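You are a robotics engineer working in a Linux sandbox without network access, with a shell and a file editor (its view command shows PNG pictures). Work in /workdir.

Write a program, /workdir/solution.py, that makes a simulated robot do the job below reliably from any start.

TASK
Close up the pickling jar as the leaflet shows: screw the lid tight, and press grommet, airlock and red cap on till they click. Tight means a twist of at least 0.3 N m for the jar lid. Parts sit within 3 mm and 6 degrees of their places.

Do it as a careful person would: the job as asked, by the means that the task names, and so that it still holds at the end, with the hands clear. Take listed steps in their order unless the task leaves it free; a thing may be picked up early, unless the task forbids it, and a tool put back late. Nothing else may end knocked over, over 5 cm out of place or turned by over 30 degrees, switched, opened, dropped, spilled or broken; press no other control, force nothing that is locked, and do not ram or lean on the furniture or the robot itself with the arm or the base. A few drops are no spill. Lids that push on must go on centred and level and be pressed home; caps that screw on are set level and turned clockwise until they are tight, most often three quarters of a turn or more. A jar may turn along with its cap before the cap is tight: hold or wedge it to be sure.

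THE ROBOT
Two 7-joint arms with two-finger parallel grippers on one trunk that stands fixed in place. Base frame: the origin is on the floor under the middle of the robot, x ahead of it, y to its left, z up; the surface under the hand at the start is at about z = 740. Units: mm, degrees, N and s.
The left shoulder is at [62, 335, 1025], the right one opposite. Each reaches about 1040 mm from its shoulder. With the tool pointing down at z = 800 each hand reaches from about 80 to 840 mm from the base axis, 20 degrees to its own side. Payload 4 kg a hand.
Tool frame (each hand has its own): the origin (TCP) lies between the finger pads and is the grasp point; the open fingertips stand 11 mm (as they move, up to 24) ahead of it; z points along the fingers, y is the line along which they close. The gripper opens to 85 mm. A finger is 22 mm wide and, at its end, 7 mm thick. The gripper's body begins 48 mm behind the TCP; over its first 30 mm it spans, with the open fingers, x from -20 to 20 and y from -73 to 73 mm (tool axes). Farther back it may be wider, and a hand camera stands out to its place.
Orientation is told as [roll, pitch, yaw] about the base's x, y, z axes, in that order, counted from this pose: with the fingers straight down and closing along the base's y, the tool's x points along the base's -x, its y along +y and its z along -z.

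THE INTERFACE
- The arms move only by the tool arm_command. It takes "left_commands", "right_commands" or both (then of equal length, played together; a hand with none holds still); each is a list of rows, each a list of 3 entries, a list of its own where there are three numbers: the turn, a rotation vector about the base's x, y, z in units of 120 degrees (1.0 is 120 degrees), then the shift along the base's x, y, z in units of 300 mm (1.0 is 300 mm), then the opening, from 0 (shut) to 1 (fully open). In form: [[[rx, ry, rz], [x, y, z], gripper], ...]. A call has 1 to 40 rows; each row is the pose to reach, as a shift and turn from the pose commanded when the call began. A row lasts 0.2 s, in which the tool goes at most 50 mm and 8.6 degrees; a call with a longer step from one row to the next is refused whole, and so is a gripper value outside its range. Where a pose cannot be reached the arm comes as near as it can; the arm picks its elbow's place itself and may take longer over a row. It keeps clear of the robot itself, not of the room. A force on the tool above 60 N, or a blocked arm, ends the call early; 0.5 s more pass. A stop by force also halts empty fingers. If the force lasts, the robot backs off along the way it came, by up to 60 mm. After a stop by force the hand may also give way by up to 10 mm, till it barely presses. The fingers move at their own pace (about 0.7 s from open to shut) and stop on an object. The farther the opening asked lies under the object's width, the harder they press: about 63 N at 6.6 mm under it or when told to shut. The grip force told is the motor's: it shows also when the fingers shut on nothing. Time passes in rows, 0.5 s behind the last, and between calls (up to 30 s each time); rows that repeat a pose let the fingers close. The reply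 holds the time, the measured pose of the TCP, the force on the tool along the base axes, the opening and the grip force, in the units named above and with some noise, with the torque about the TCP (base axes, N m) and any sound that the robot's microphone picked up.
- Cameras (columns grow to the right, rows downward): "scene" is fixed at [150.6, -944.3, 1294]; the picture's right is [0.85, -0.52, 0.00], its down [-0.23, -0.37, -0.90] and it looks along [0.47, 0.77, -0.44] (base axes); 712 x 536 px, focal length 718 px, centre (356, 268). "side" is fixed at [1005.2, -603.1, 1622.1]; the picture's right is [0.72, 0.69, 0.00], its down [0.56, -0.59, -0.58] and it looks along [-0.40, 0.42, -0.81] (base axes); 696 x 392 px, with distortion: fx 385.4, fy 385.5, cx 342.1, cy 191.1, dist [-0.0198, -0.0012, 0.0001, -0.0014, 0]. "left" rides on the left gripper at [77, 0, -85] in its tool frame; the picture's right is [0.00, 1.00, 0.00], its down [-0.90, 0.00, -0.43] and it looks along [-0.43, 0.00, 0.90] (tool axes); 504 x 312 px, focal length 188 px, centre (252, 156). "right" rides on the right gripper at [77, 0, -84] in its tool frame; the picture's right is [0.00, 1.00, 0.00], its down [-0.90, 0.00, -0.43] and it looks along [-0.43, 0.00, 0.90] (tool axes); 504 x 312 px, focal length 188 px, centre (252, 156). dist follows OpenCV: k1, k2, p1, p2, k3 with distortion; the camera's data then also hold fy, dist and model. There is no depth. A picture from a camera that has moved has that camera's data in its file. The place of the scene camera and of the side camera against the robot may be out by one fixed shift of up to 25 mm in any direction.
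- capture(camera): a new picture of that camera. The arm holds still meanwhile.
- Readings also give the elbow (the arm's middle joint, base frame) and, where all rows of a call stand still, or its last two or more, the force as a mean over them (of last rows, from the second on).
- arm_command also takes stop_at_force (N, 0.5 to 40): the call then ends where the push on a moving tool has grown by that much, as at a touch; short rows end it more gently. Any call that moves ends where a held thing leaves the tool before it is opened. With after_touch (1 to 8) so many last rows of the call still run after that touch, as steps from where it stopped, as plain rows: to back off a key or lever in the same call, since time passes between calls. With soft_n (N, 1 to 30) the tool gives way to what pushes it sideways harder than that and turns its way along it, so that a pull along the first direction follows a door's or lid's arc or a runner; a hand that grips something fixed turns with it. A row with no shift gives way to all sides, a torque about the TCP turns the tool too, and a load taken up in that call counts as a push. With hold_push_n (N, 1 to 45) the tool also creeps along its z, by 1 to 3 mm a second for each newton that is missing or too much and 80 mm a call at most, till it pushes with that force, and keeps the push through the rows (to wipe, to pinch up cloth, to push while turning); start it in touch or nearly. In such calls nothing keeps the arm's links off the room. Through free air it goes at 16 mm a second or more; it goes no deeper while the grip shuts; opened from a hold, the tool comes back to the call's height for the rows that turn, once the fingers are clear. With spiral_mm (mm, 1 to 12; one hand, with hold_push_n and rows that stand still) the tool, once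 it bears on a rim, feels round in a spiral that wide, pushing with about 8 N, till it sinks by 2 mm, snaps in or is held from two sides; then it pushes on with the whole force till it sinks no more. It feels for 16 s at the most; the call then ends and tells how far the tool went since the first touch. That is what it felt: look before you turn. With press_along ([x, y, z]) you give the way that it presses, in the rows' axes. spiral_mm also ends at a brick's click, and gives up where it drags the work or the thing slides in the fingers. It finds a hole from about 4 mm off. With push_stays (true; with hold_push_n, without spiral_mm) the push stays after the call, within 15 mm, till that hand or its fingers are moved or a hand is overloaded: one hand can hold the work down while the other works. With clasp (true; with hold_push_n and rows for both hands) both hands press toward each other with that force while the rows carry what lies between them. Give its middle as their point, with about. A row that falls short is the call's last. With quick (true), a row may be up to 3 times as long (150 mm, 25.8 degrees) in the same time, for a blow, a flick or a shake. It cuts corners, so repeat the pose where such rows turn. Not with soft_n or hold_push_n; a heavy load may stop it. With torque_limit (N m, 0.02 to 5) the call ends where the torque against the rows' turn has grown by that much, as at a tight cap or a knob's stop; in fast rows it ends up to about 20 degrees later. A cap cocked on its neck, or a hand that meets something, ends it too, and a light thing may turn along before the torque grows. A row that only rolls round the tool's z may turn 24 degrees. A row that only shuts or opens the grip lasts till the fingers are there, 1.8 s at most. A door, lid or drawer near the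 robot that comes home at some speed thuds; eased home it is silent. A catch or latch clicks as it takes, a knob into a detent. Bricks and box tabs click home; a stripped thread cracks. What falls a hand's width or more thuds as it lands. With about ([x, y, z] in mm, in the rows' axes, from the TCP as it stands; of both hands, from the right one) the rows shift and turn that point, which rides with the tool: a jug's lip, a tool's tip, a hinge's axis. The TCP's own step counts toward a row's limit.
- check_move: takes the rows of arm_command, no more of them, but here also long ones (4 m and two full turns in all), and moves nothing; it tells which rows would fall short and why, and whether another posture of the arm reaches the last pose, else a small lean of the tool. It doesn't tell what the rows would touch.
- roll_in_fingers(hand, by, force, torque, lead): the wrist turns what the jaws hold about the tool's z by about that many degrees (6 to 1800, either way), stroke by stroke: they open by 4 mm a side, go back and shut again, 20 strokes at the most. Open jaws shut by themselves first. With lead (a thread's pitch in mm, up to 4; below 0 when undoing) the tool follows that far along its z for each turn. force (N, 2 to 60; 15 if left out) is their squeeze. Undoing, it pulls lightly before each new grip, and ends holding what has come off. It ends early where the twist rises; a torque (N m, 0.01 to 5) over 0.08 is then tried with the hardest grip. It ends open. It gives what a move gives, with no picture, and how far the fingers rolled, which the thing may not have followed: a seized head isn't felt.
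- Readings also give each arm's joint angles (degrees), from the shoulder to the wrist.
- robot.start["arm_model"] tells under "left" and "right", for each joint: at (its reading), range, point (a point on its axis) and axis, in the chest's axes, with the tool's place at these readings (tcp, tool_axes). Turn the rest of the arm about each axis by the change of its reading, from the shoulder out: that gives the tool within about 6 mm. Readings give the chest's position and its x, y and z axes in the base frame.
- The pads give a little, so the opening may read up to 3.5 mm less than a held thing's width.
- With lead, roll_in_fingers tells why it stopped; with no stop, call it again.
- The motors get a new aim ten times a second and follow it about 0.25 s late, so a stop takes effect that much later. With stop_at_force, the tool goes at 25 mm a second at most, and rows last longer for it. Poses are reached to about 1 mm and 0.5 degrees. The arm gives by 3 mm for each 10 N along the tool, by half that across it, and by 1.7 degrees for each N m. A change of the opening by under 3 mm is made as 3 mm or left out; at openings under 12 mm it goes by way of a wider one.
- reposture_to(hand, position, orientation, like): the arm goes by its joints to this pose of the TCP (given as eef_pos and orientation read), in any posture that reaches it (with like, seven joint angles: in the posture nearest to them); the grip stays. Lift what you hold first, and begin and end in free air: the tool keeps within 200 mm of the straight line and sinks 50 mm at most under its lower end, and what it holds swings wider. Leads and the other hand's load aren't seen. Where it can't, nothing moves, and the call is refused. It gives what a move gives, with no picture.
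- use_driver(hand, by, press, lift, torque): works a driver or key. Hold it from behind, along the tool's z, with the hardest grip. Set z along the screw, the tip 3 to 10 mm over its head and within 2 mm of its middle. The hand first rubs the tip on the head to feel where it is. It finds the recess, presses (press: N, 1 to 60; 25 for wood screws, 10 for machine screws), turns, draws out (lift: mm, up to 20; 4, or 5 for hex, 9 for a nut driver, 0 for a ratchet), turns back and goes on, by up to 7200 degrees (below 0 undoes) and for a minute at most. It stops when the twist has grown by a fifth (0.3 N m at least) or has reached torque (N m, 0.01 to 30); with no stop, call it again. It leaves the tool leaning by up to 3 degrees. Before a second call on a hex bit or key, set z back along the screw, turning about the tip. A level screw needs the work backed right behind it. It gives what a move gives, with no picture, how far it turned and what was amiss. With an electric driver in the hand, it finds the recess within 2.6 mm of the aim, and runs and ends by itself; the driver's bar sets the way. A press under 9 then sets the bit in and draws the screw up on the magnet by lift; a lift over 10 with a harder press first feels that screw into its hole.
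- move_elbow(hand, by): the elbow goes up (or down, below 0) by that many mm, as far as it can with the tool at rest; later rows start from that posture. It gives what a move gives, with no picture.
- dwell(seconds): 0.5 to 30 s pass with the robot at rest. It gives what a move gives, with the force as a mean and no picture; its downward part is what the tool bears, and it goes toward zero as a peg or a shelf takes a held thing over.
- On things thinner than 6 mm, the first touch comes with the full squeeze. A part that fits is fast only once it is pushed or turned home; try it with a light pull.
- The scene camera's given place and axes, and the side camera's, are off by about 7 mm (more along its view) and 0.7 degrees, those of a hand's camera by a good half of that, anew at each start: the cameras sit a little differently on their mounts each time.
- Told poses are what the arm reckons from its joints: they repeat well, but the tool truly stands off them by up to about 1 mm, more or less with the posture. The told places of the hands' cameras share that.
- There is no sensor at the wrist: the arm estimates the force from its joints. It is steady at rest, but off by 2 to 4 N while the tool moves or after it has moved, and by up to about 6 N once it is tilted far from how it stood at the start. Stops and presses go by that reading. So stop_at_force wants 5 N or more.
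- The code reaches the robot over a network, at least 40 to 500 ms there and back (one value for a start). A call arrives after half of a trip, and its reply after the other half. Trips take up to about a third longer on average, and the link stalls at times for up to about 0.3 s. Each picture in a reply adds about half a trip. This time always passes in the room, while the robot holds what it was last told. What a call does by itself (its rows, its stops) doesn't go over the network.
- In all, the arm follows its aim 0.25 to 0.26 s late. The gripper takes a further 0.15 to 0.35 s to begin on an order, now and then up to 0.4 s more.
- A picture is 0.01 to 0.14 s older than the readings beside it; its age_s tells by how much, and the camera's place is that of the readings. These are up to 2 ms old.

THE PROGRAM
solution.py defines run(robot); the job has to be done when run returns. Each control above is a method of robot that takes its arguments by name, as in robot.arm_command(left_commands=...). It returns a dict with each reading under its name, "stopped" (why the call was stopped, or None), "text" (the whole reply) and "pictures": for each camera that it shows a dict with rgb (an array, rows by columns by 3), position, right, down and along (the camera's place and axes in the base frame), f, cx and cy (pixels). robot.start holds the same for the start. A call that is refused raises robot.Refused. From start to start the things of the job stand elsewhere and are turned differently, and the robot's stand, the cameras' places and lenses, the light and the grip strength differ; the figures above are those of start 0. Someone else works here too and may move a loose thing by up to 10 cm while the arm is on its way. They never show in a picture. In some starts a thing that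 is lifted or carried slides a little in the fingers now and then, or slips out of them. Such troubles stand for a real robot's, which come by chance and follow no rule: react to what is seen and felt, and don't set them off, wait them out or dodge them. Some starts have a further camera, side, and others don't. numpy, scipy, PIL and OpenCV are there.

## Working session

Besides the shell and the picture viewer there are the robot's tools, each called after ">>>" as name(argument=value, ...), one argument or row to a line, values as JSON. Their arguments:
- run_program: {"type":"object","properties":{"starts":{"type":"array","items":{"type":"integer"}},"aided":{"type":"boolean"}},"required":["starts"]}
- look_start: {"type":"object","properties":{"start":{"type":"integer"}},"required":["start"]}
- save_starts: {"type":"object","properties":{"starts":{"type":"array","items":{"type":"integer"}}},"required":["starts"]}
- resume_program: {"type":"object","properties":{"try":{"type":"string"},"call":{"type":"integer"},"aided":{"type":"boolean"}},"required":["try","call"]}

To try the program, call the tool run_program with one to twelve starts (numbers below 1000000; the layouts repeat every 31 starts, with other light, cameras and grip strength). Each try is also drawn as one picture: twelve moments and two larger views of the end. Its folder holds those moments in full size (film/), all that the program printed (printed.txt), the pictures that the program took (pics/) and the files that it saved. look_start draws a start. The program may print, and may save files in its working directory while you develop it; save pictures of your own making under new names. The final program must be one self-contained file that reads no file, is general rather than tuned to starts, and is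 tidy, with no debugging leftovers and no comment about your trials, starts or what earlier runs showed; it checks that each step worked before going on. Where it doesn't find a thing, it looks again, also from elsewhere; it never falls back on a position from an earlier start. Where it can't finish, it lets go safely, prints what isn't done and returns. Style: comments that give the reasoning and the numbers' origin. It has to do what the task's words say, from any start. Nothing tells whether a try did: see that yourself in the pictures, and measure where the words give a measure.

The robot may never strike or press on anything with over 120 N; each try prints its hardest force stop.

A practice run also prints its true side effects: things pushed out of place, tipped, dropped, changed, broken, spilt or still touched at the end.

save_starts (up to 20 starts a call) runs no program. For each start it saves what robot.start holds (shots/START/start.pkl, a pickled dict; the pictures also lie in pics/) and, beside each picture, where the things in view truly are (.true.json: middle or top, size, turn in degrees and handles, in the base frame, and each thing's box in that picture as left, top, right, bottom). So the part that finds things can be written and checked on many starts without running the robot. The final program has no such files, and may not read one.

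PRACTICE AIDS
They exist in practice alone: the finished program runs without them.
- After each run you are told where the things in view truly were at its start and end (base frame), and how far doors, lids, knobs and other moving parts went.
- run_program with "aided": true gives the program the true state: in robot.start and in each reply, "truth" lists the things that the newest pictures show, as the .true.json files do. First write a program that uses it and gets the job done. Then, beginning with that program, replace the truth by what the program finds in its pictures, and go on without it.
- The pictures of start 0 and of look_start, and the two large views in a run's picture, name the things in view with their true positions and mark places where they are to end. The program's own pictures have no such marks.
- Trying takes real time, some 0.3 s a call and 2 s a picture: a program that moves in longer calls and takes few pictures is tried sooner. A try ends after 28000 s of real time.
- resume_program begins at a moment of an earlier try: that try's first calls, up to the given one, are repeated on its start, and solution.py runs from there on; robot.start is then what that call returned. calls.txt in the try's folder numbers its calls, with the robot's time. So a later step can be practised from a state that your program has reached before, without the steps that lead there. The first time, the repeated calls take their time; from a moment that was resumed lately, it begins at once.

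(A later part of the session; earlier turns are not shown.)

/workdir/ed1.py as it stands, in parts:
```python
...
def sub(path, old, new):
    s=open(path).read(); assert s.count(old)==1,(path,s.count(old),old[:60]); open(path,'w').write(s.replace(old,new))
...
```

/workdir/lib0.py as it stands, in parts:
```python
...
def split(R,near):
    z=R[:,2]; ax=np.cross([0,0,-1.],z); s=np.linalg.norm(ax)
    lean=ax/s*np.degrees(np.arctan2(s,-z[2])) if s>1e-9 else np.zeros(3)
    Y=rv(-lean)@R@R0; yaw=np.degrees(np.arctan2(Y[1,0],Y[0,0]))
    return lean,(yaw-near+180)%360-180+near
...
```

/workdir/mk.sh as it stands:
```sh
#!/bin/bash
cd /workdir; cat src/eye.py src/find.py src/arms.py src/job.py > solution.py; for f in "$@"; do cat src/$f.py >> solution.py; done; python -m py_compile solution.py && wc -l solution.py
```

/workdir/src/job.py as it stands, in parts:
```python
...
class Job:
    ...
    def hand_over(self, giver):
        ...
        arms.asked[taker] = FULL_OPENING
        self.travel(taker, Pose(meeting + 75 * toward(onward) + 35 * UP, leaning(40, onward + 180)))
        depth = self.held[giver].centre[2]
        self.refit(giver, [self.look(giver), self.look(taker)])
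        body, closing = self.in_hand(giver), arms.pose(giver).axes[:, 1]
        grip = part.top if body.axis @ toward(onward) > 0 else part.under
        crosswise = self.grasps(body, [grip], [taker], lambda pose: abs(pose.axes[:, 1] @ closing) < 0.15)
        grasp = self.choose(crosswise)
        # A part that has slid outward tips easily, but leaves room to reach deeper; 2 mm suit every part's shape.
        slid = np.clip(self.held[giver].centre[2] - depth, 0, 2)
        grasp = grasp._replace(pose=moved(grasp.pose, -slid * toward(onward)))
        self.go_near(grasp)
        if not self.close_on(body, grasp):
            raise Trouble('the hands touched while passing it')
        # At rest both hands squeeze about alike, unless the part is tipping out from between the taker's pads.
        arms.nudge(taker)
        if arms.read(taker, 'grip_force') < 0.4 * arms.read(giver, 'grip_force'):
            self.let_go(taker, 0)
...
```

```bash
cd /workdir && python - <<'E'
from ed1 import *
sub('src/job.py','''        # A part that has slid outward tips easily, but leaves room to reach deeper; 2 mm suit every part's shape.
''','''        # A part that has slid outward tips easily, but leaves room to reach deeper. That is 2 mm at the most,
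        # since the grips on the weight's knob and the lid's boss end 2.5 mm short of the wide part.
''')
E
./mk.sh && cp solution.py final_v10.py && rm -rf src_v10 && cp -r src src_v10 && awk 'length>120' solution.py | wc -l
```

```text
1738 solution.py
0
```

>>> run_program(
  starts=[72218,669487,599977,336034,863608,516047,165091,861704,234024,425576,175204,548132],
)

```text
start 72218: the program ran to its end; ended at 560 s after 295 calls; force stops 0; side effects: none; picture: runs/036_start72218/film.png
truly, at the start (base frame, mm): glass weight middle [751.0, 92.0, 759.0], turned 138.0 degrees; jar gasket middle [535.0, 103.0, 745.0], turned -113.0 degrees; float cup middle [771.0, -469.0, 756.0], turned -63.0 degrees; jar lid middle [728.0, 180.0, 765.0], turned 108.0 degrees; grommet middle [593.0, -71.0, 748.0], turned 76.0 degrees; airlock middle [588.0, -140.0, 757.0], turned 28.0 degrees; airlock cap middle [626.0, -302.0, 754.0], turned 179.0 degrees; spout middle [576.0, -625.0, 801.0], turned -90.0 degrees; airlock board middle [690.0, -321.0, 757.0], turned -79.0 degrees; carbon cartridge middle [685.0, -595.0, 785.0], turned -90.0 degrees; inlet elbow middle [589.0, -685.0, 766.0], turned -90.0 degrees; mineral cartridge middle [695.0, -665.0, 785.0], turned -90.0 degrees; lid board middle [654.0, 159.0, 744.0], turned -73.0 degrees; fittings board middle [595.0, -710.0, 751.0], turned -90.0 degrees; drain stopper middle [595.0, -740.0, 762.0], turned -90.0 degrees; pickling jar middle [700.0, -100.0, 797.0], turned -90.0 degrees
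truly, at the end (base frame, mm): glass weight middle [700.0, -100.0, 843.0], turned 114.0 degrees; jar gasket middle [700.0, -101.0, 854.0], turned -134.0 degrees; float cup middle [699.0, -100.0, 914.0], turned 23.0 degrees; jar lid middle [700.0, -100.0, 860.0], turned 78.0 degrees; grommet middle [700.0, -100.0, 876.0], turned 74.0 degrees; airlock middle [700.0, -100.0, 901.0], turned 130.0 degrees; airlock cap middle [700.0, -100.0, 938.0], turned -154.0 degrees; spout middle [576.0, -625.0, 801.0], turned -90.0 degrees; inlet elbow middle [589.0, -685.0, 766.0], turned -90.0 degrees; carbon cartridge middle [685.0, -595.0, 785.0], turned -90.0 degrees; airlock board middle [690.0, -321.0, 757.0], turned -79.0 degrees; fittings board middle [595.0, -710.0, 751.0], turned -90.0 degrees; drain stopper middle [595.0, -740.0, 762.0], turned -90.0 degrees; mineral cartridge middle [695.0, -665.0, 785.0], turned -90.0 degrees; lid board middle [654.0, 159.0, 744.0], turned -73.0 degrees
The jar is closed up.

start 669487: the program ran to its end; ended at 599 s after 341 calls; force stops 0; side effects: none; picture: runs/036_start669487/film.png
truly, at the start (base frame, mm): glass weight middle [672.0, 49.0, 756.0], turned 120.0 degrees; jar gasket middle [583.0, 219.0, 753.0], turned -106.0 degrees; float cup middle [642.0, -211.0, 756.0], turned 154.0 degrees; jar lid middle [752.0, 193.0, 765.0], turned -95.0 degrees; grommet middle [698.0, -399.0, 756.0], turned 11.0 degrees; airlock middle [606.0, -576.0, 757.0], turned -92.0 degrees; airlock cap middle [718.0, -290.0, 751.0], turned 67.0 degrees; airlock board middle [650.0, -375.0, 757.0], turned -118.0 degrees; pickling jar middle [700.0, -100.0, 797.0], turned -90.0 degrees; lid board middle [668.0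, 172.0, 744.0], turned -91.0 degrees
truly, at the end (base frame, mm): glass weight middle [701.0, -100.0, 843.0], turned 100.0 degrees; jar gasket middle [701.0, -100.0, 854.0], turned -115.0 degrees; float cup middle [700.0, -100.0, 914.0], turned 169.0 degrees; jar lid middle [700.0, -100.0, 860.0], turned -117.0 degrees; grommet middle [700.0, -100.0, 877.0], turned 36.0 degrees; airlock middle [700.0, -100.0, 901.0], turned 167.0 degrees; airlock cap middle [700.0, -100.0, 938.0], turned 76.0 degrees; spout middle [576.0, -625.0, 801.0], turned -90.0 degrees; airlock board middle [650.0, -375.0, 757.0], turned -118.0 degrees; inlet elbow middle [589.0, -685.0, 766.0], turned -90.0 degrees; carbon cartridge middle [685.0, -595.0, 785.0], turned -90.0 degrees; fittings board middle [595.0, -710.0, 751.0], turned -90.0 degrees; drain stopper middle [595.0, -740.0, 762.0], turned -90.0 degrees; mineral cartridge middle [695.0, -665.0, 785.0], turned -90.0 degrees; lid board middle [668.0, 172.0, 744.0], turned -91.0 degrees
glass weight: it moved while the hand was on its way
The jar is closed up.

start 599977: the program ran to its end; ended at 511 s after 284 calls; force stops 0; side effects: none; picture: runs/036_start599977/film.png
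truly, at the start (base frame, mm): glass weight middle [657.0, 287.0, 751.0], turned -120.0 degrees; jar gasket middle [590.0, 133.0, 753.0], turned -88.0 degrees; float cup middle [599.0, -127.0, 756.0], turned 35.0 degrees; jar lid middle [584.0, -26.0, 757.0], turned -33.0 degrees; grommet middle [645.0, -464.0, 756.0], turned 135.0 degrees; airlock middle [583.0, -383.0, 765.0], turned -163.0 degrees; airlock cap middle [715.0, -299.0, 754.0], turned -50.0 degrees; airlock board middle [649.0, -364.0, 757.0], turned -108.0 degrees; lid board middle [659.0, 116.0, 744.0], turned -97.0 degrees; pickling jar middle [700.0, -100.0, 797.0], turned -90.0 degrees; spout middle [576.0, -625.0, 801.0], turned -90.0 degrees; carbon cartridge middle [685.0, -595.0, 785.0], turned -90.0 degrees
truly, at the end (base frame, mm): glass weight middle [700.0, -99.0, 843.0], turned -158.0 degrees; jar gasket middle [701.0, -100.0, 854.0], turned -110.0 degrees; float cup middle [700.0, -100.0, 914.0], turned 1.0 degrees; jar lid middle [700.0, -100.0, 860.0], turned -47.0 degrees; grommet middle [700.0, -100.0, 877.0], turned 175.0 degrees; airlock middle [700.0, -100.0, 901.0], turned -151.0 degrees; airlock cap middle [700.0, -100.0, 938.0], turned -21.0 degrees; spout middle [576.0, -625.0, 801.0], turned -90.0 degrees; airlock board middle [650.0, -364.0, 757.0], turned -107.0 degrees; inlet elbow middle [589.0, -685.0, 766.0], turned -90.0 degrees; carbon cartridge middle [685.0, -595.0, 785.0], turned -90.0 degrees; fittings board middle [595.0, -710.0, 751.0], turned -90.0 degrees; drain stopper middle [595.0, -740.0, 762.0], turned -90.0 degrees; mineral cartridge middle [695.0, -665.0, 785.0], turned -90.0 degrees
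The jar is closed up.

start 336034: the program ran to its end; ended at 776 s after 364 calls; force stops 0; side effects: none; picture: runs/036_start336034/film.png
truly, at the start (base frame, mm): glass weight middle [581.0, -114.0, 751.0], turned -26.0 degrees; jar gasket middle [751.0, 89.0, 753.0], turned -132.0 degrees; float cup middle [567.0, -205.0, 750.0], turned -141.0 degrees; jar lid middle [751.0, 203.0, 765.0], turned 125.0 degrees; grommet middle [542.0, -395.0, 748.0], turned -2.0 degrees; airlock middle [736.0, -340.0, 765.0], turned -128.0 degrees; airlock cap middle [748.0, -484.0, 746.0], turned 47.0 degrees; spout middle [576.0, -625.0, 801.0], turned -90.0 degrees; carbon cartridge middle [685.0, -595.0, 785.0], turned -90.0 degrees; inlet elbow middle [589.0, -685.0, 766.0], turned -90.0 degrees; airlock board middle [673.0, -321.0, 757.0], turned -89.0 degrees; pickling jar middle [700.0, -100.0, 797.0], turned -90.0 degrees; lid board middle [666.0, 138.0, 744.0], turned -82.0 degrees; mineral cartridge middle [695.0, -665.0, 785.0], turned -90.0 degrees; fittings board middle [595.0, -710.0, 751.0], turned -90.0 degrees
truly, at the end (base frame, mm): glass weight middle [699.0, -101.0, 843.0], turned -31.0 degrees; jar gasket middle [700.0, -100.0, 854.0], turned -153.0 degrees; float cup middle [699.0, -101.0, 914.0], turned 41.0 degrees; jar lid middle [700.0, -100.0, 860.0], turned 97.0 degrees; grommet middle [700.0, -100.0, 877.0], turned 22.0 degrees; airlock middle [700.0, -100.0, 901.0], turned -152.0 degrees; airlock cap middle [700.0, -100.0, 938.0], turned 90.0 degrees; spout middle [576.0, -625.0, 801.0], turned -90.0 degrees; airlock board middle [669.0, -320.0, 757.0], turned -90.0 degrees; inlet elbow middle [589.0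, -685.0, 766.0], turned -90.0 degrees; carbon cartridge middle [685.0, -595.0, 785.0], turned -90.0 degrees; fittings board middle [595.0, -710.0, 751.0], turned -90.0 degrees; drain stopper middle [595.0, -740.0, 762.0], turned -90.0 degrees; mineral cartridge middle [695.0, -665.0, 785.0], turned -90.0 degrees
The jar is closed up.

start 863608: the program ran to its end; ended at 674 s after 293 calls; force stops 0; side effects: none; picture: runs/036_start863608/film.png
truly, at the start (base frame, mm): glass weight middle [708.0, 248.0, 758.0], turned 22.0 degrees; jar gasket middle [596.0, 234.0, 753.0], turned -84.0 degrees; float cup middle [542.0, -314.0, 764.0], turned -82.0 degrees; jar lid middle [562.0, -45.0, 757.0], turned -18.0 degrees; grommet middle [689.0, -329.0, 756.0], turned -14.0 degrees; airlock middle [580.0, -129.0, 757.0], turned -62.0 degrees; airlock cap middle [604.0, -437.0, 752.0], turned 103.0 degrees; pickling jar middle [700.0, -100.0, 797.0], turned -90.0 degrees; lid board middle [648.0, 140.0, 744.0], turned -98.0 degrees; airlock board middle [620.0, -333.0, 757.0], turned -87.0 degrees; pickling jar leaflet middle [912.0, 122.0, 873.0], turned -85.0 degrees
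truly, at the end (base frame, mm): glass weight middle [699.0, -101.0, 843.0], turned -50.0 degrees; jar gasket middle [700.0, -100.0, 854.0], turned -100.0 degrees; float cup middle [700.0, -100.0, 914.0], turned -49.0 degrees; jar lid middle [700.0, -100.0, 860.0], turned -28.0 degrees; grommet middle [700.0, -100.0, 877.0], turned 15.0 degrees; airlock middle [700.0, -100.0, 901.0], turned 146.0 degrees; airlock cap middle [700.0, -100.0, 938.0], turned 171.0 degrees; spout middle [576.0, -625.0, 801.0], turned -90.0 degrees; airlock board middle [620.0, -333.0, 757.0], turned -87.0 degrees; inlet elbow middle [589.0, -685.0, 766.0], turned -90.0 degrees; carbon cartridge middle [685.0, -595.0, 785.0], turned -90.0 degrees; fittings board middle [595.0, -710.0, 751.0], turned -90.0 degrees; drain stopper middle [595.0, -740.0, 762.0], turned -90.0 degrees; mineral cartridge middle [695.0, -665.0, 785.0], turned -90.0 degrees
The jar is closed up.

start 516047: the program ran to its end; ended at 1235 s after 509 calls; force stops 0; side effects: none; picture: runs/036_start516047/film.png
truly, at the start (base frame, mm): glass weight middle [575.0, -200.0, 751.0], turned -176.0 degrees; jar gasket middle [665.0, 268.0, 753.0], turned -12.0 degrees; float cup middle [730.0, -11.0, 750.0], turned 124.0 degrees; jar lid middle [600.0, 30.0, 761.0], turned 110.0 degrees; grommet middle [726.0, -209.0, 748.0], turned -42.0 degrees; airlock middle [523.0, -307.0, 757.0], turned 158.0 degrees; airlock cap middle [636.0, -470.0, 753.0], turned -125.0 degrees; spout middle [576.0, -625.0, 801.0], turned -90.0 degrees; airlock board middle [699.0, -377.0, 757.0], turned -93.0 degrees; carbon cartridge middle [685.0, -595.0, 785.0], turned -90.0 degrees; pickling jar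 middle [700.0, -100.0, 797.0], turned -90.0 degrees; inlet elbow middle [589.0, -685.0, 766.0], turned -90.0 degrees; lid board middle [693.0, 166.0, 744.0], turned -86.0 degrees
truly, at the end (base frame, mm): glass weight middle [700.0, -100.0, 843.0], turned -166.0 degrees; jar gasket middle [700.0, -100.0, 854.0], turned -29.0 degrees; float cup middle [701.0, -99.0, 914.0], turned 62.0 degrees; jar lid middle [700.0, -100.0, 860.0], turned 96.0 degrees; grommet middle [700.0, -100.0, 877.0], turned -2.0 degrees; airlock middle [700.0, -100.0, 901.0], turned -135.0 degrees; airlock cap middle [700.0, -100.0, 938.0], turned -81.0 degrees; spout middle [576.0, -625.0, 801.0], turned -90.0 degrees; inlet elbow middle [589.0, -685.0, 766.0], turned -90.0 degrees; carbon cartridge middle [685.0, -595.0, 785.0], turned -90.0 degrees; airlock board middle [699.0, -377.0, 757.0], turned -93.0 degrees; fittings board middle [595.0, -710.0, 751.0], turned -90.0 degrees; drain stopper middle [595.0, -740.0, 762.0], turned -90.0 degrees; mineral cartridge middle [695.0, -665.0, 785.0], turned -90.0 degrees
grommet: the other hand gets no firm hold on it
grommet: the other hand gets no firm hold on it
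grommet: the grommet slipped out of the fingers
grommet: the grommet slipped out of the fingers
The jar is closed up.

start 165091: the program ran to its end; ended at 636 s after 332 calls; force stops 0; side effects: none; picture: runs/036_start165091/film.png
truly, at the start (base frame, mm): glass weight middle [603.0, 239.0, 759.0], turned 142.0 degrees; jar gasket middle [753.0, 243.0, 753.0], turned -117.0 degrees; float cup middle [545.0, -173.0, 756.0], turned 6.0 degrees; jar lid middle [575.0, -77.0, 757.0], turned 55.0 degrees; grommet middle [770.0, -485.0, 748.0], turned 2.0 degrees; airlock middle [588.0, -451.0, 757.0], turned -154.0 degrees; airlock cap middle [576.0, -377.0, 751.0], turned 79.0 degrees; spout middle [576.0, -625.0, 801.0], turned -90.0 degrees; airlock board middle [681.0, -304.0, 757.0], turned -99.0 degrees; carbon cartridge middle [685.0, -595.0, 785.0], turned -90.0 degrees; lid board middle [659.0, 159.0, 744.0], turned -95.0 degrees; inlet elbow middle [589.0, -685.0, 766.0], turned -90.0 degrees; pickling jar middle [700.0, -100.0, 797.0], turned -90.0 degrees; mineral cartridge middle [695.0, -665.0, 785.0], turned -90.0 degrees; fittings board middle [595.0, -710.0, 751.0], turned -90.0 degrees
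truly, at the end (base frame, mm): glass weight middle [700.0, -100.0, 843.0], turned 121.0 degrees; jar gasket middle [700.0, -100.0, 854.0], turned -140.0 degrees; float cup middle [701.0, -100.0, 914.0], turned 20.0 degrees; jar lid middle [700.0, -100.0, 860.0], turned 43.0 degrees; grommet middle [700.0, -100.0, 877.0], turned -8.0 degrees; airlock middle [700.0, -100.0, 901.0], turned 82.0 degrees; airlock cap middle [700.0, -100.0, 938.0], turned 118.0 degrees; spout middle [576.0, -625.0, 801.0], turned -90.0 degrees; inlet elbow middle [589.0, -685.0, 766.0], turned -90.0 degrees; carbon cartridge middle [685.0, -595.0, 785.0], turned -90.0 degrees; airlock board middle [681.0, -304.0, 757.0], turned -99.0 degrees; fittings board middle [595.0, -710.0, 751.0], turned -90.0 degrees; drain stopper middle [595.0, -740.0, 762.0], turned -90.0 degrees; mineral cartridge middle [695.0, -665.0, 785.0], turned -90.0 degrees
The jar is closed up.

start 861704: the program ran to its end; ended at 680 s after 369 calls; force stops 0; side effects: none; picture: runs/036_start861704/film.png
truly, at the start (base frame, mm): glass weight middle [579.0, -146.0, 751.0], turned -155.0 degrees; jar gasket middle [562.0, 79.0, 753.0], turned 177.0 degrees; float cup middle [679.0, -87.0, 756.0], turned 172.0 degrees; jar lid middle [558.0, -14.0, 764.0], turned -178.0 degrees; grommet middle [551.0, -223.0, 748.0], turned 12.0 degrees; airlock middle [673.0, -313.0, 765.0], turned 36.0 degrees; airlock cap middle [622.0, -470.0, 754.0], turned -45.0 degrees; lid board middle [651.0, 67.0, 744.0], turned -81.0 degrees; airlock board middle [708.0, -397.0, 757.0], turned -88.0 degrees; pickling jar middle [700.0, -200.0, 797.0], turned -90.0 degrees; spout middle [576.0,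 -725.0, 801.0], turned -90.0 degrees; pickling jar leaflet middle [901.0, 20.0, 873.0], turned -87.0 degrees; carbon cartridge middle [685.0, -695.0, 785.0], turned -90.0 degrees
truly, at the end (base frame, mm): glass weight middle [700.0, -200.0, 843.0], turned -146.0 degrees; jar gasket middle [700.0, -201.0, 854.0], turned 155.0 degrees; float cup middle [700.0, -201.0, 914.0], turned -177.0 degrees; jar lid middle [700.0, -200.0, 860.0], turned 161.0 degrees; grommet middle [700.0, -200.0, 877.0], turned 71.0 degrees; airlock middle [700.0, -200.0, 901.0], turned -151.0 degrees; airlock cap middle [700.0, -200.0, 938.0], turned -3.0 degrees; spout middle [576.0, -725.0, 801.0], turned -90.0 degrees; airlock board middle [707.0, -397.0, 757.0], turned -88.0 degrees; pickling jar middle [700.0, -200.0, 797.0], turned -94.0 degrees; carbon cartridge middle [685.0, -695.0, 785.0], turned -90.0 degrees
grommet: it has to be laid down where it can be taken better
The jar is closed up.

start 234024: the program ran to its end; ended at 637 s after 329 calls; force stops 0; side effects: none; picture: runs/036_start234024/film.png
truly, at the start (base frame, mm): glass weight middle [760.0, 30.0, 759.0], turned -101.0 degrees; jar gasket middle [589.0, 129.0, 753.0], turned 147.0 degrees; float cup middle [694.0, -482.0, 756.0], turned 81.0 degrees; jar lid middle [709.0, 150.0, 765.0], turned 168.0 degrees; grommet middle [599.0, -9.0, 756.0], turned 147.0 degrees; airlock middle [663.0, -298.0, 765.0], turned 148.0 degrees; airlock cap middle [649.0, -369.0, 754.0], turned 152.0 degrees; lid board middle [670.0, 109.0, 744.0], turned -82.0 degrees; airlock board middle [648.0, -289.0, 757.0], turned -104.0 degrees; pickling jar middle [700.0, -100.0, 797.0], turned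 -90.0 degrees; spout middle [576.0, -625.0, 801.0], turned -90.0 degrees
truly, at the end (base frame, mm): glass weight middle [700.0, -101.0, 843.0], turned -104.0 degrees; jar gasket middle [700.0, -101.0, 854.0], turned 125.0 degrees; float cup middle [700.0, -101.0, 914.0], turned 127.0 degrees; jar lid middle [700.0, -100.0, 860.0], turned 134.0 degrees; grommet middle [700.0, -100.0, 877.0], turned 138.0 degrees; airlock middle [700.0, -100.0, 901.0], turned -155.0 degrees; airlock cap middle [700.0, -100.0, 938.0], turned 179.0 degrees; spout middle [576.0, -625.0, 801.0], turned -90.0 degrees; airlock board middle [653.0, -287.0, 757.0], turned -102.0 degrees; inlet elbow middle [589.0, -685.0, 766.0], turned -90.0 degrees; carbon cartridge middle [685.0, -595.0, 785.0], turned -90.0 degrees; fittings board middle [595.0, -710.0, 751.0], turned -90.0 degrees; drain stopper middle [595.0, -740.0, 762.0], turned -90.0 degrees; mineral cartridge middle [695.0, -665.0, 785.0], turned -90.0 degrees
lid: the lid slipped out of the fingers
The jar is closed up.

start 425576: the program ran to its end; ended at 667 s after 295 calls; force stops 0; side effects: none; picture: runs/036_start425576/film.png
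truly, at the start (base frame, mm): glass weight middle [640.0, 130.0, 759.0], turned -137.0 degrees; jar gasket middle [722.0, -12.0, 752.0], turned 166.0 degrees; float cup middle [690.0, -212.0, 756.0], turned -76.0 degrees; jar lid middle [531.0, -25.0, 757.0], turned 59.0 degrees; grommet middle [661.0, -322.0, 756.0], turned 0.0 degrees; airlock middle [586.0, -223.0, 757.0], turned 155.0 degrees; airlock cap middle [576.0, -440.0, 754.0], turned -157.0 degrees; pickling jar middle [700.0, -100.0, 797.0], turned -90.0 degrees; lid board middle [715.0, 107.0, 744.0], turned -91.0 degrees; spout middle [576.0, -625.0, 801.0], turned -90.0 degrees; airlock board middle [659.0, -373.0, 757.0], turned -103.0 degrees
truly, at the end (base frame, mm): glass weight middle [700.0, -101.0, 843.0], turned -157.0 degrees; jar gasket middle [700.0, -101.0, 854.0], turned -156.0 degrees; float cup middle [701.0, -100.0, 914.0], turned -64.0 degrees; jar lid middle [700.0, -100.0, 860.0], turned 48.0 degrees; grommet middle [700.0, -100.0, 877.0], turned 27.0 degrees; airlock middle [700.0, -100.0, 901.0], turned -141.0 degrees; airlock cap middle [700.0, -100.0, 938.0], turned -114.0 degrees; spout middle [576.0, -625.0, 801.0], turned -90.0 degrees; airlock board middle [659.0, -373.0, 757.0], turned -103.0 degrees; inlet elbow middle [589.0, -685.0, 766.0], turned -90.0 degrees; carbon cartridge middle [685.0, -595.0, 785.0], turned -90.0 degrees; fittings board middle [595.0, -710.0, 751.0], turned -90.0 degrees; drain stopper middle [595.0, -740.0, 762.0], turned -90.0 degrees; mineral cartridge middle [695.0, -665.0, 785.0], turned -90.0 degrees
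The jar is closed up.

start 175204: the program ran to its end; ended at 577 s after 247 calls; force stops 0; side effects: pk grommet on the floor; picture: runs/036_start175204/film.png
truly, at the start (base frame, mm): glass weight middle [625.0, 193.0, 751.0], turned 14.0 degrees; jar gasket middle [795.0, -100.0, 745.0], turned -123.0 degrees; float cup middle [601.0, -184.0, 756.0], turned -147.0 degrees; jar lid middle [592.0, -33.0, 764.0], turned -76.0 degrees; grommet middle [639.0, -548.0, 748.0], turned 138.0 degrees; airlock middle [547.0, -301.0, 757.0], turned -168.0 degrees; airlock cap middle [746.0, -576.0, 746.0], turned 39.0 degrees; spout middle [576.0, -725.0, 801.0], turned -90.0 degrees; airlock board middle [684.0, -414.0, 757.0], turned -94.0 degrees; carbon cartridge middle [685.0, -695.0, 785.0], turned -90.0 degrees; lid board middle [681.0, 46.0, 744.0], turned -77.0 degrees; inlet elbow middle [589.0, -785.0, 766.0], turned -90.0 degrees; mineral cartridge middle [695.0, -765.0, 785.0], turned -90.0 degrees; pickling jar middle [700.0, -200.0, 797.0], turned -90.0 degrees
truly, at the end (base frame, mm): glass weight middle [699.0, -199.0, 843.0], turned -7.0 degrees; jar gasket middle [700.0, -200.0, 854.0], turned -118.0 degrees; float cup middle [601.0, -184.0, 756.0], turned -147.0 degrees; jar lid middle [700.0, -200.0, 860.0], turned -89.0 degrees; grommet middle [271.0, 218.0, 8.0], turned 19.0 degrees; airlock middle [547.0, -301.0, 757.0], turned -168.0 degrees; airlock cap middle [746.0, -576.0, 746.0], turned 39.0 degrees; airlock board middle [684.0, -414.0, 757.0], turned -94.0 degrees; spout middle [576.0, -725.0, 801.0], turned -90.0 degrees; pickling jar middle [700.0, -200.0, 797.0], turned -94.0 degrees; carbon cartridge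 middle [685.0, -695.0, 785.0], turned -90.0 degrees
grommet: the grommet slipped out of the fingers
grommet: it is nowhere to be seen
grommet: it is nowhere to be seen
Not done: grommet, airlock, float cup, red cap

start 548132: the program ran to its end; ended at 599 s after 245 calls; force stops 0; side effects: pk grommet on the floor; picture: runs/036_start548132/film.png
truly, at the start (base frame, mm): glass weight middle [575.0, -200.0, 751.0], turned -176.0 degrees; jar gasket middle [665.0, 268.0, 753.0], turned -12.0 degrees; float cup middle [730.0, -11.0, 750.0], turned 124.0 degrees; jar lid middle [600.0, 30.0, 761.0], turned 110.0 degrees; grommet middle [726.0, -209.0, 748.0], turned -42.0 degrees; airlock middle [523.0, -307.0, 757.0], turned 158.0 degrees; airlock cap middle [636.0, -470.0, 753.0], turned -125.0 degrees; spout middle [576.0, -625.0, 801.0], turned -90.0 degrees; carbon cartridge middle [685.0, -595.0, 785.0], turned -90.0 degrees; airlock board middle [699.0, -377.0, 757.0], turned -93.0 degrees; inlet elbow middle [589.0, -685.0, 766.0], turned -90.0 degrees; mineral cartridge middle [695.0, -665.0, 785.0], turned -90.0 degrees; fittings board middle [595.0, -710.0, 751.0], turned -90.0 degrees; drain stopper middle [595.0, -740.0, 762.0], turned -90.0 degrees; lid board middle [693.0, 166.0, 744.0], turned -86.0 degrees
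truly, at the end (base frame, mm): glass weight middle [700.0, -101.0, 843.0], turned -167.0 degrees; jar gasket middle [700.0, -101.0, 854.0], turned -33.0 degrees; float cup middle [730.0, -11.0, 750.0], turned 124.0 degrees; jar lid middle [700.0, -100.0, 860.0], turned 98.0 degrees; grommet middle [187.0, -273.0, 10.0], turned 49.0 degrees; airlock middle [523.0, -307.0, 757.0], turned 158.0 degrees; airlock cap middle [636.0, -470.0, 753.0], turned -125.0 degrees; spout middle [576.0, -625.0, 801.0], turned -90.0 degrees; inlet elbow middle [589.0, -685.0, 766.0], turned -90.0 degrees; carbon cartridge middle [685.0, -595.0, 785.0], turned -90.0 degrees; airlock board middle [699.0, -377.0, 757.0], turned -93.0 degrees; fittings board middle [595.0, -710.0, 751.0], turned -90.0 degrees; drain stopper middle [595.0, -740.0, 762.0], turned -90.0 degrees; mineral cartridge middle [695.0, -665.0, 785.0], turned -90.0 degrees
grommet: the grommet slipped out of the fingers
grommet: it is nowhere to be seen
grommet: it is nowhere to be seen
Not done: grommet, airlock, float cup, red cap
```

```bash
cd /workdir
for r in 175204 548132; do echo == $r; python - <<E
import re
L=[l.split() for l in open('runs/036_start$r/calls.txt') if l[0].isdigit()]
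i=next(k for k in range(120,len(L)) if L[k][3]=='check_move' and L[k-1][3]=='capture' and L[k-2][3]=='capture')
print(' | '.join(f"{L[k][0]} {L[k][3][:5]} {float(L[k][1])-float(L[k-1][1]):.1f}" for k in range(i-12,i+20)))
E
ls runs/036_start$r/pics | grep png | tr '\n' ' ' | cut -c480-1000; echo; done;  ls runs/036_start516047/pics | grep png | sed 's/.png//' | tr '\n' ' ' | cut -c380-1900
```

```text
== 175204
144 arm_c 3.1 | 145 captu 0.2 | 146 check 1.0 | 147 arm_c 3.5 | 148 captu 0.1 | 149 arm_c 1.1 | 150 arm_c 2.3 | 151 arm_c 1.4 | 152 arm_c 6.7 | 153 arm_c 5.1 | 154 captu 0.1 | 155 captu 0.2 | 156 check 0.6 | 157 arm_c 7.1 | 158 arm_c 1.0 | 159 arm_c 2.3 | 160 arm_c 1.6 | 161 arm_c 1.3 | 162 arm_c 1.0 | 163 arm_c 1.7 | 164 arm_c 6.4 | 165 repos 4.5 | 166 arm_c 5.5 | 167 arm_c 6.5 | 168 captu 0.2 | 169 captu 0.2 | 170 arm_c 1.3 | 171 arm_c 1.7 | 172 arm_c 5.1 | 173 repos 4.5 | 174 arm_c 6.0 | 175 arm_c 6.1
ight.png 120_left.png 167_right.png 168_left.png 171_right.png 174_right.png 177_right.png 184_right.png 185_left.png 200_left.png 201_right.png 209_right.png 210_left.png 215_right.png 217_right.png 220_left.png 222_left.png 226_right.png 228_right.png 231_left.png 233_left.png 237_right.png 239_right.png 242_left.png 244_left.png 250_right.png 251_left.png 255_right.png 257_right.png 261_left.png 263_left.png 266_right.png 268_right.png 272_left.png 274_left.png 277_right.png 279_right.png 282_left.png 285_left.pn

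== 548132
141 arm_c 3.8 | 142 captu 0.2 | 143 check 1.3 | 144 arm_c 3.2 | 145 captu 0.2 | 146 arm_c 1.3 | 147 arm_c 2.6 | 148 arm_c 1.4 | 149 arm_c 7.3 | 150 arm_c 5.2 | 151 captu 0.3 | 152 captu 0.3 | 153 check 0.8 | 154 arm_c 7.2 | 155 arm_c 1.2 | 156 arm_c 2.3 | 157 arm_c 1.4 | 158 arm_c 1.5 | 159 arm_c 1.1 | 160 arm_c 1.8 | 161 arm_c 6.6 | 162 repos 4.7 | 163 arm_c 5.3 | 164 arm_c 6.4 | 165 captu 0.3 | 166 captu 0.4 | 167 arm_c 1.3 | 168 arm_c 1.8 | 169 arm_c 4.8 | 170 repos 4.3 | 171 arm_c 5.4 | 172 arm_c 4.8
ight.png 120_left.png 166_right.png 167_left.png 170_right.png 173_right.png 176_right.png 183_right.png 184_left.png 199_left.png 200_right.png 209_right.png 210_left.png 215_right.png 217_right.png 220_left.png 223_left.png 226_right.png 228_right.png 232_left.png 234_left.png 237_right.png 239_right.png 243_left.png 245_left.png 250_right.png 251_left.png 255_right.png 257_right.png 260_left.png 263_left.png 266_right.png 268_right.png 273_left.png 275_left.png 278_right.png 280_right.png 283_left.png 286_left.pn

ht 240_right 243_right 250_right 251_left 270_right 272_right 275_right 282_right 283_left 301_right 303_right 306_right 313_right 314_left 327_left 328_right 336_right 337_left 341_right 344_right 347_left 349_left 352_right 354_right 357_right 364_right 365_left 379_left 380_right 388_right 389_left 393_right 395_right 398_left 400_left 404_right 406_right 409_right 415_right 416_left 418_right 419_left 426_right 428_left 442_right 444_right 447_right 454_right 455_left 457_right 458_left 465_right 466_left 488_right 490_right 493_right 499_right 500_left 503_right 504_left 513_right 514_left 516_right 524_right 527_right 530_right 533_right 539_right 540_left 542_right 543_left 549_right 550_left 
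```

```bash
cd /workdir; ls; cat mk.sh; wc -l src/*.py
```

```text
__pycache__
a1.py
a2.py
air.pkl
allt.pkl
ba.pkl
ba.py
c1.py
c2.py
c3.py
c4.py
cal.pkl
cal.py
capj.py
capk.py
cov.py
cst.py
cupb.py
cupc.py
cupj.py
cupm.py
cupo.py
dat.py
e.py
e2.py
e3.py
e4.py
e5.py
e6.py
ed1.py
ed40.py
ed41.py
ed42.py
ev.sh
exp.txt
final_v10.py
final_v7.py
final_v8.py
final_v9.py
fing.py
fing2.py
found.pkl
found_old.pkl
fz.py
gf1.py
gf2.py
grj.py
grk.py
grk2.py
ho1.py
ho2.py
ho3.py
insp.py
js.py
lc1.py
lc2.py
lc3.py
lf.py
lf2.py
lf3.py
lg.py
lib0.py
mk.sh
mont.py
mounts.pkl
mounts27.pkl
nat.py
o1.py
o2.py
o3.py
ortho.py
p1.py
p2.py
p3.py
p4.py
pics
q1.py
q2.py
resume.txt
runs
seg.sh
sg.sh
sh1.py
short.sh
shots
sl.py
solution.py
src
src_v10
src_v2
src_v3
src_v4
src_v5
src_v6
src_v7
src_v8
src_v9
st1.py
start0
stub.py
t1.py
t10.py
t11.py
t12.py
t13.py
t14.py
t15.py
t16.py
t17.py
t18.py
t19.py
t2.py
t3.py
t4.py
t5.py
t6.py
t7.py
t8.py
t9.py
tab.py
tones.pkl
tq.py
v
vlog.py
z1.py
z2.py
z3.py
z4.py
z5.py
z6.py
z7.py
z8.py
z9.py
#!/bin/bash
cd /workdir; cat src/eye.py src/find.py src/arms.py src/job.py > solution.py; for f in "$@"; do cat src/$f.py >> solution.py; done; python -m py_compile solution.py && wc -l solution.py
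   228 src/arms.py
    11 src/capx.py
    37 src/cupx.py
    77 src/dev.py
    16 src/drop.py
   426 src/eye.py
   292 src/eye_v1.py
   128 src/find.py
   956 src/job.py
     4 src/pm.py
    20 src/probe.py
    10 src/reloc.py
    13 src/res.py
  2218 total
```

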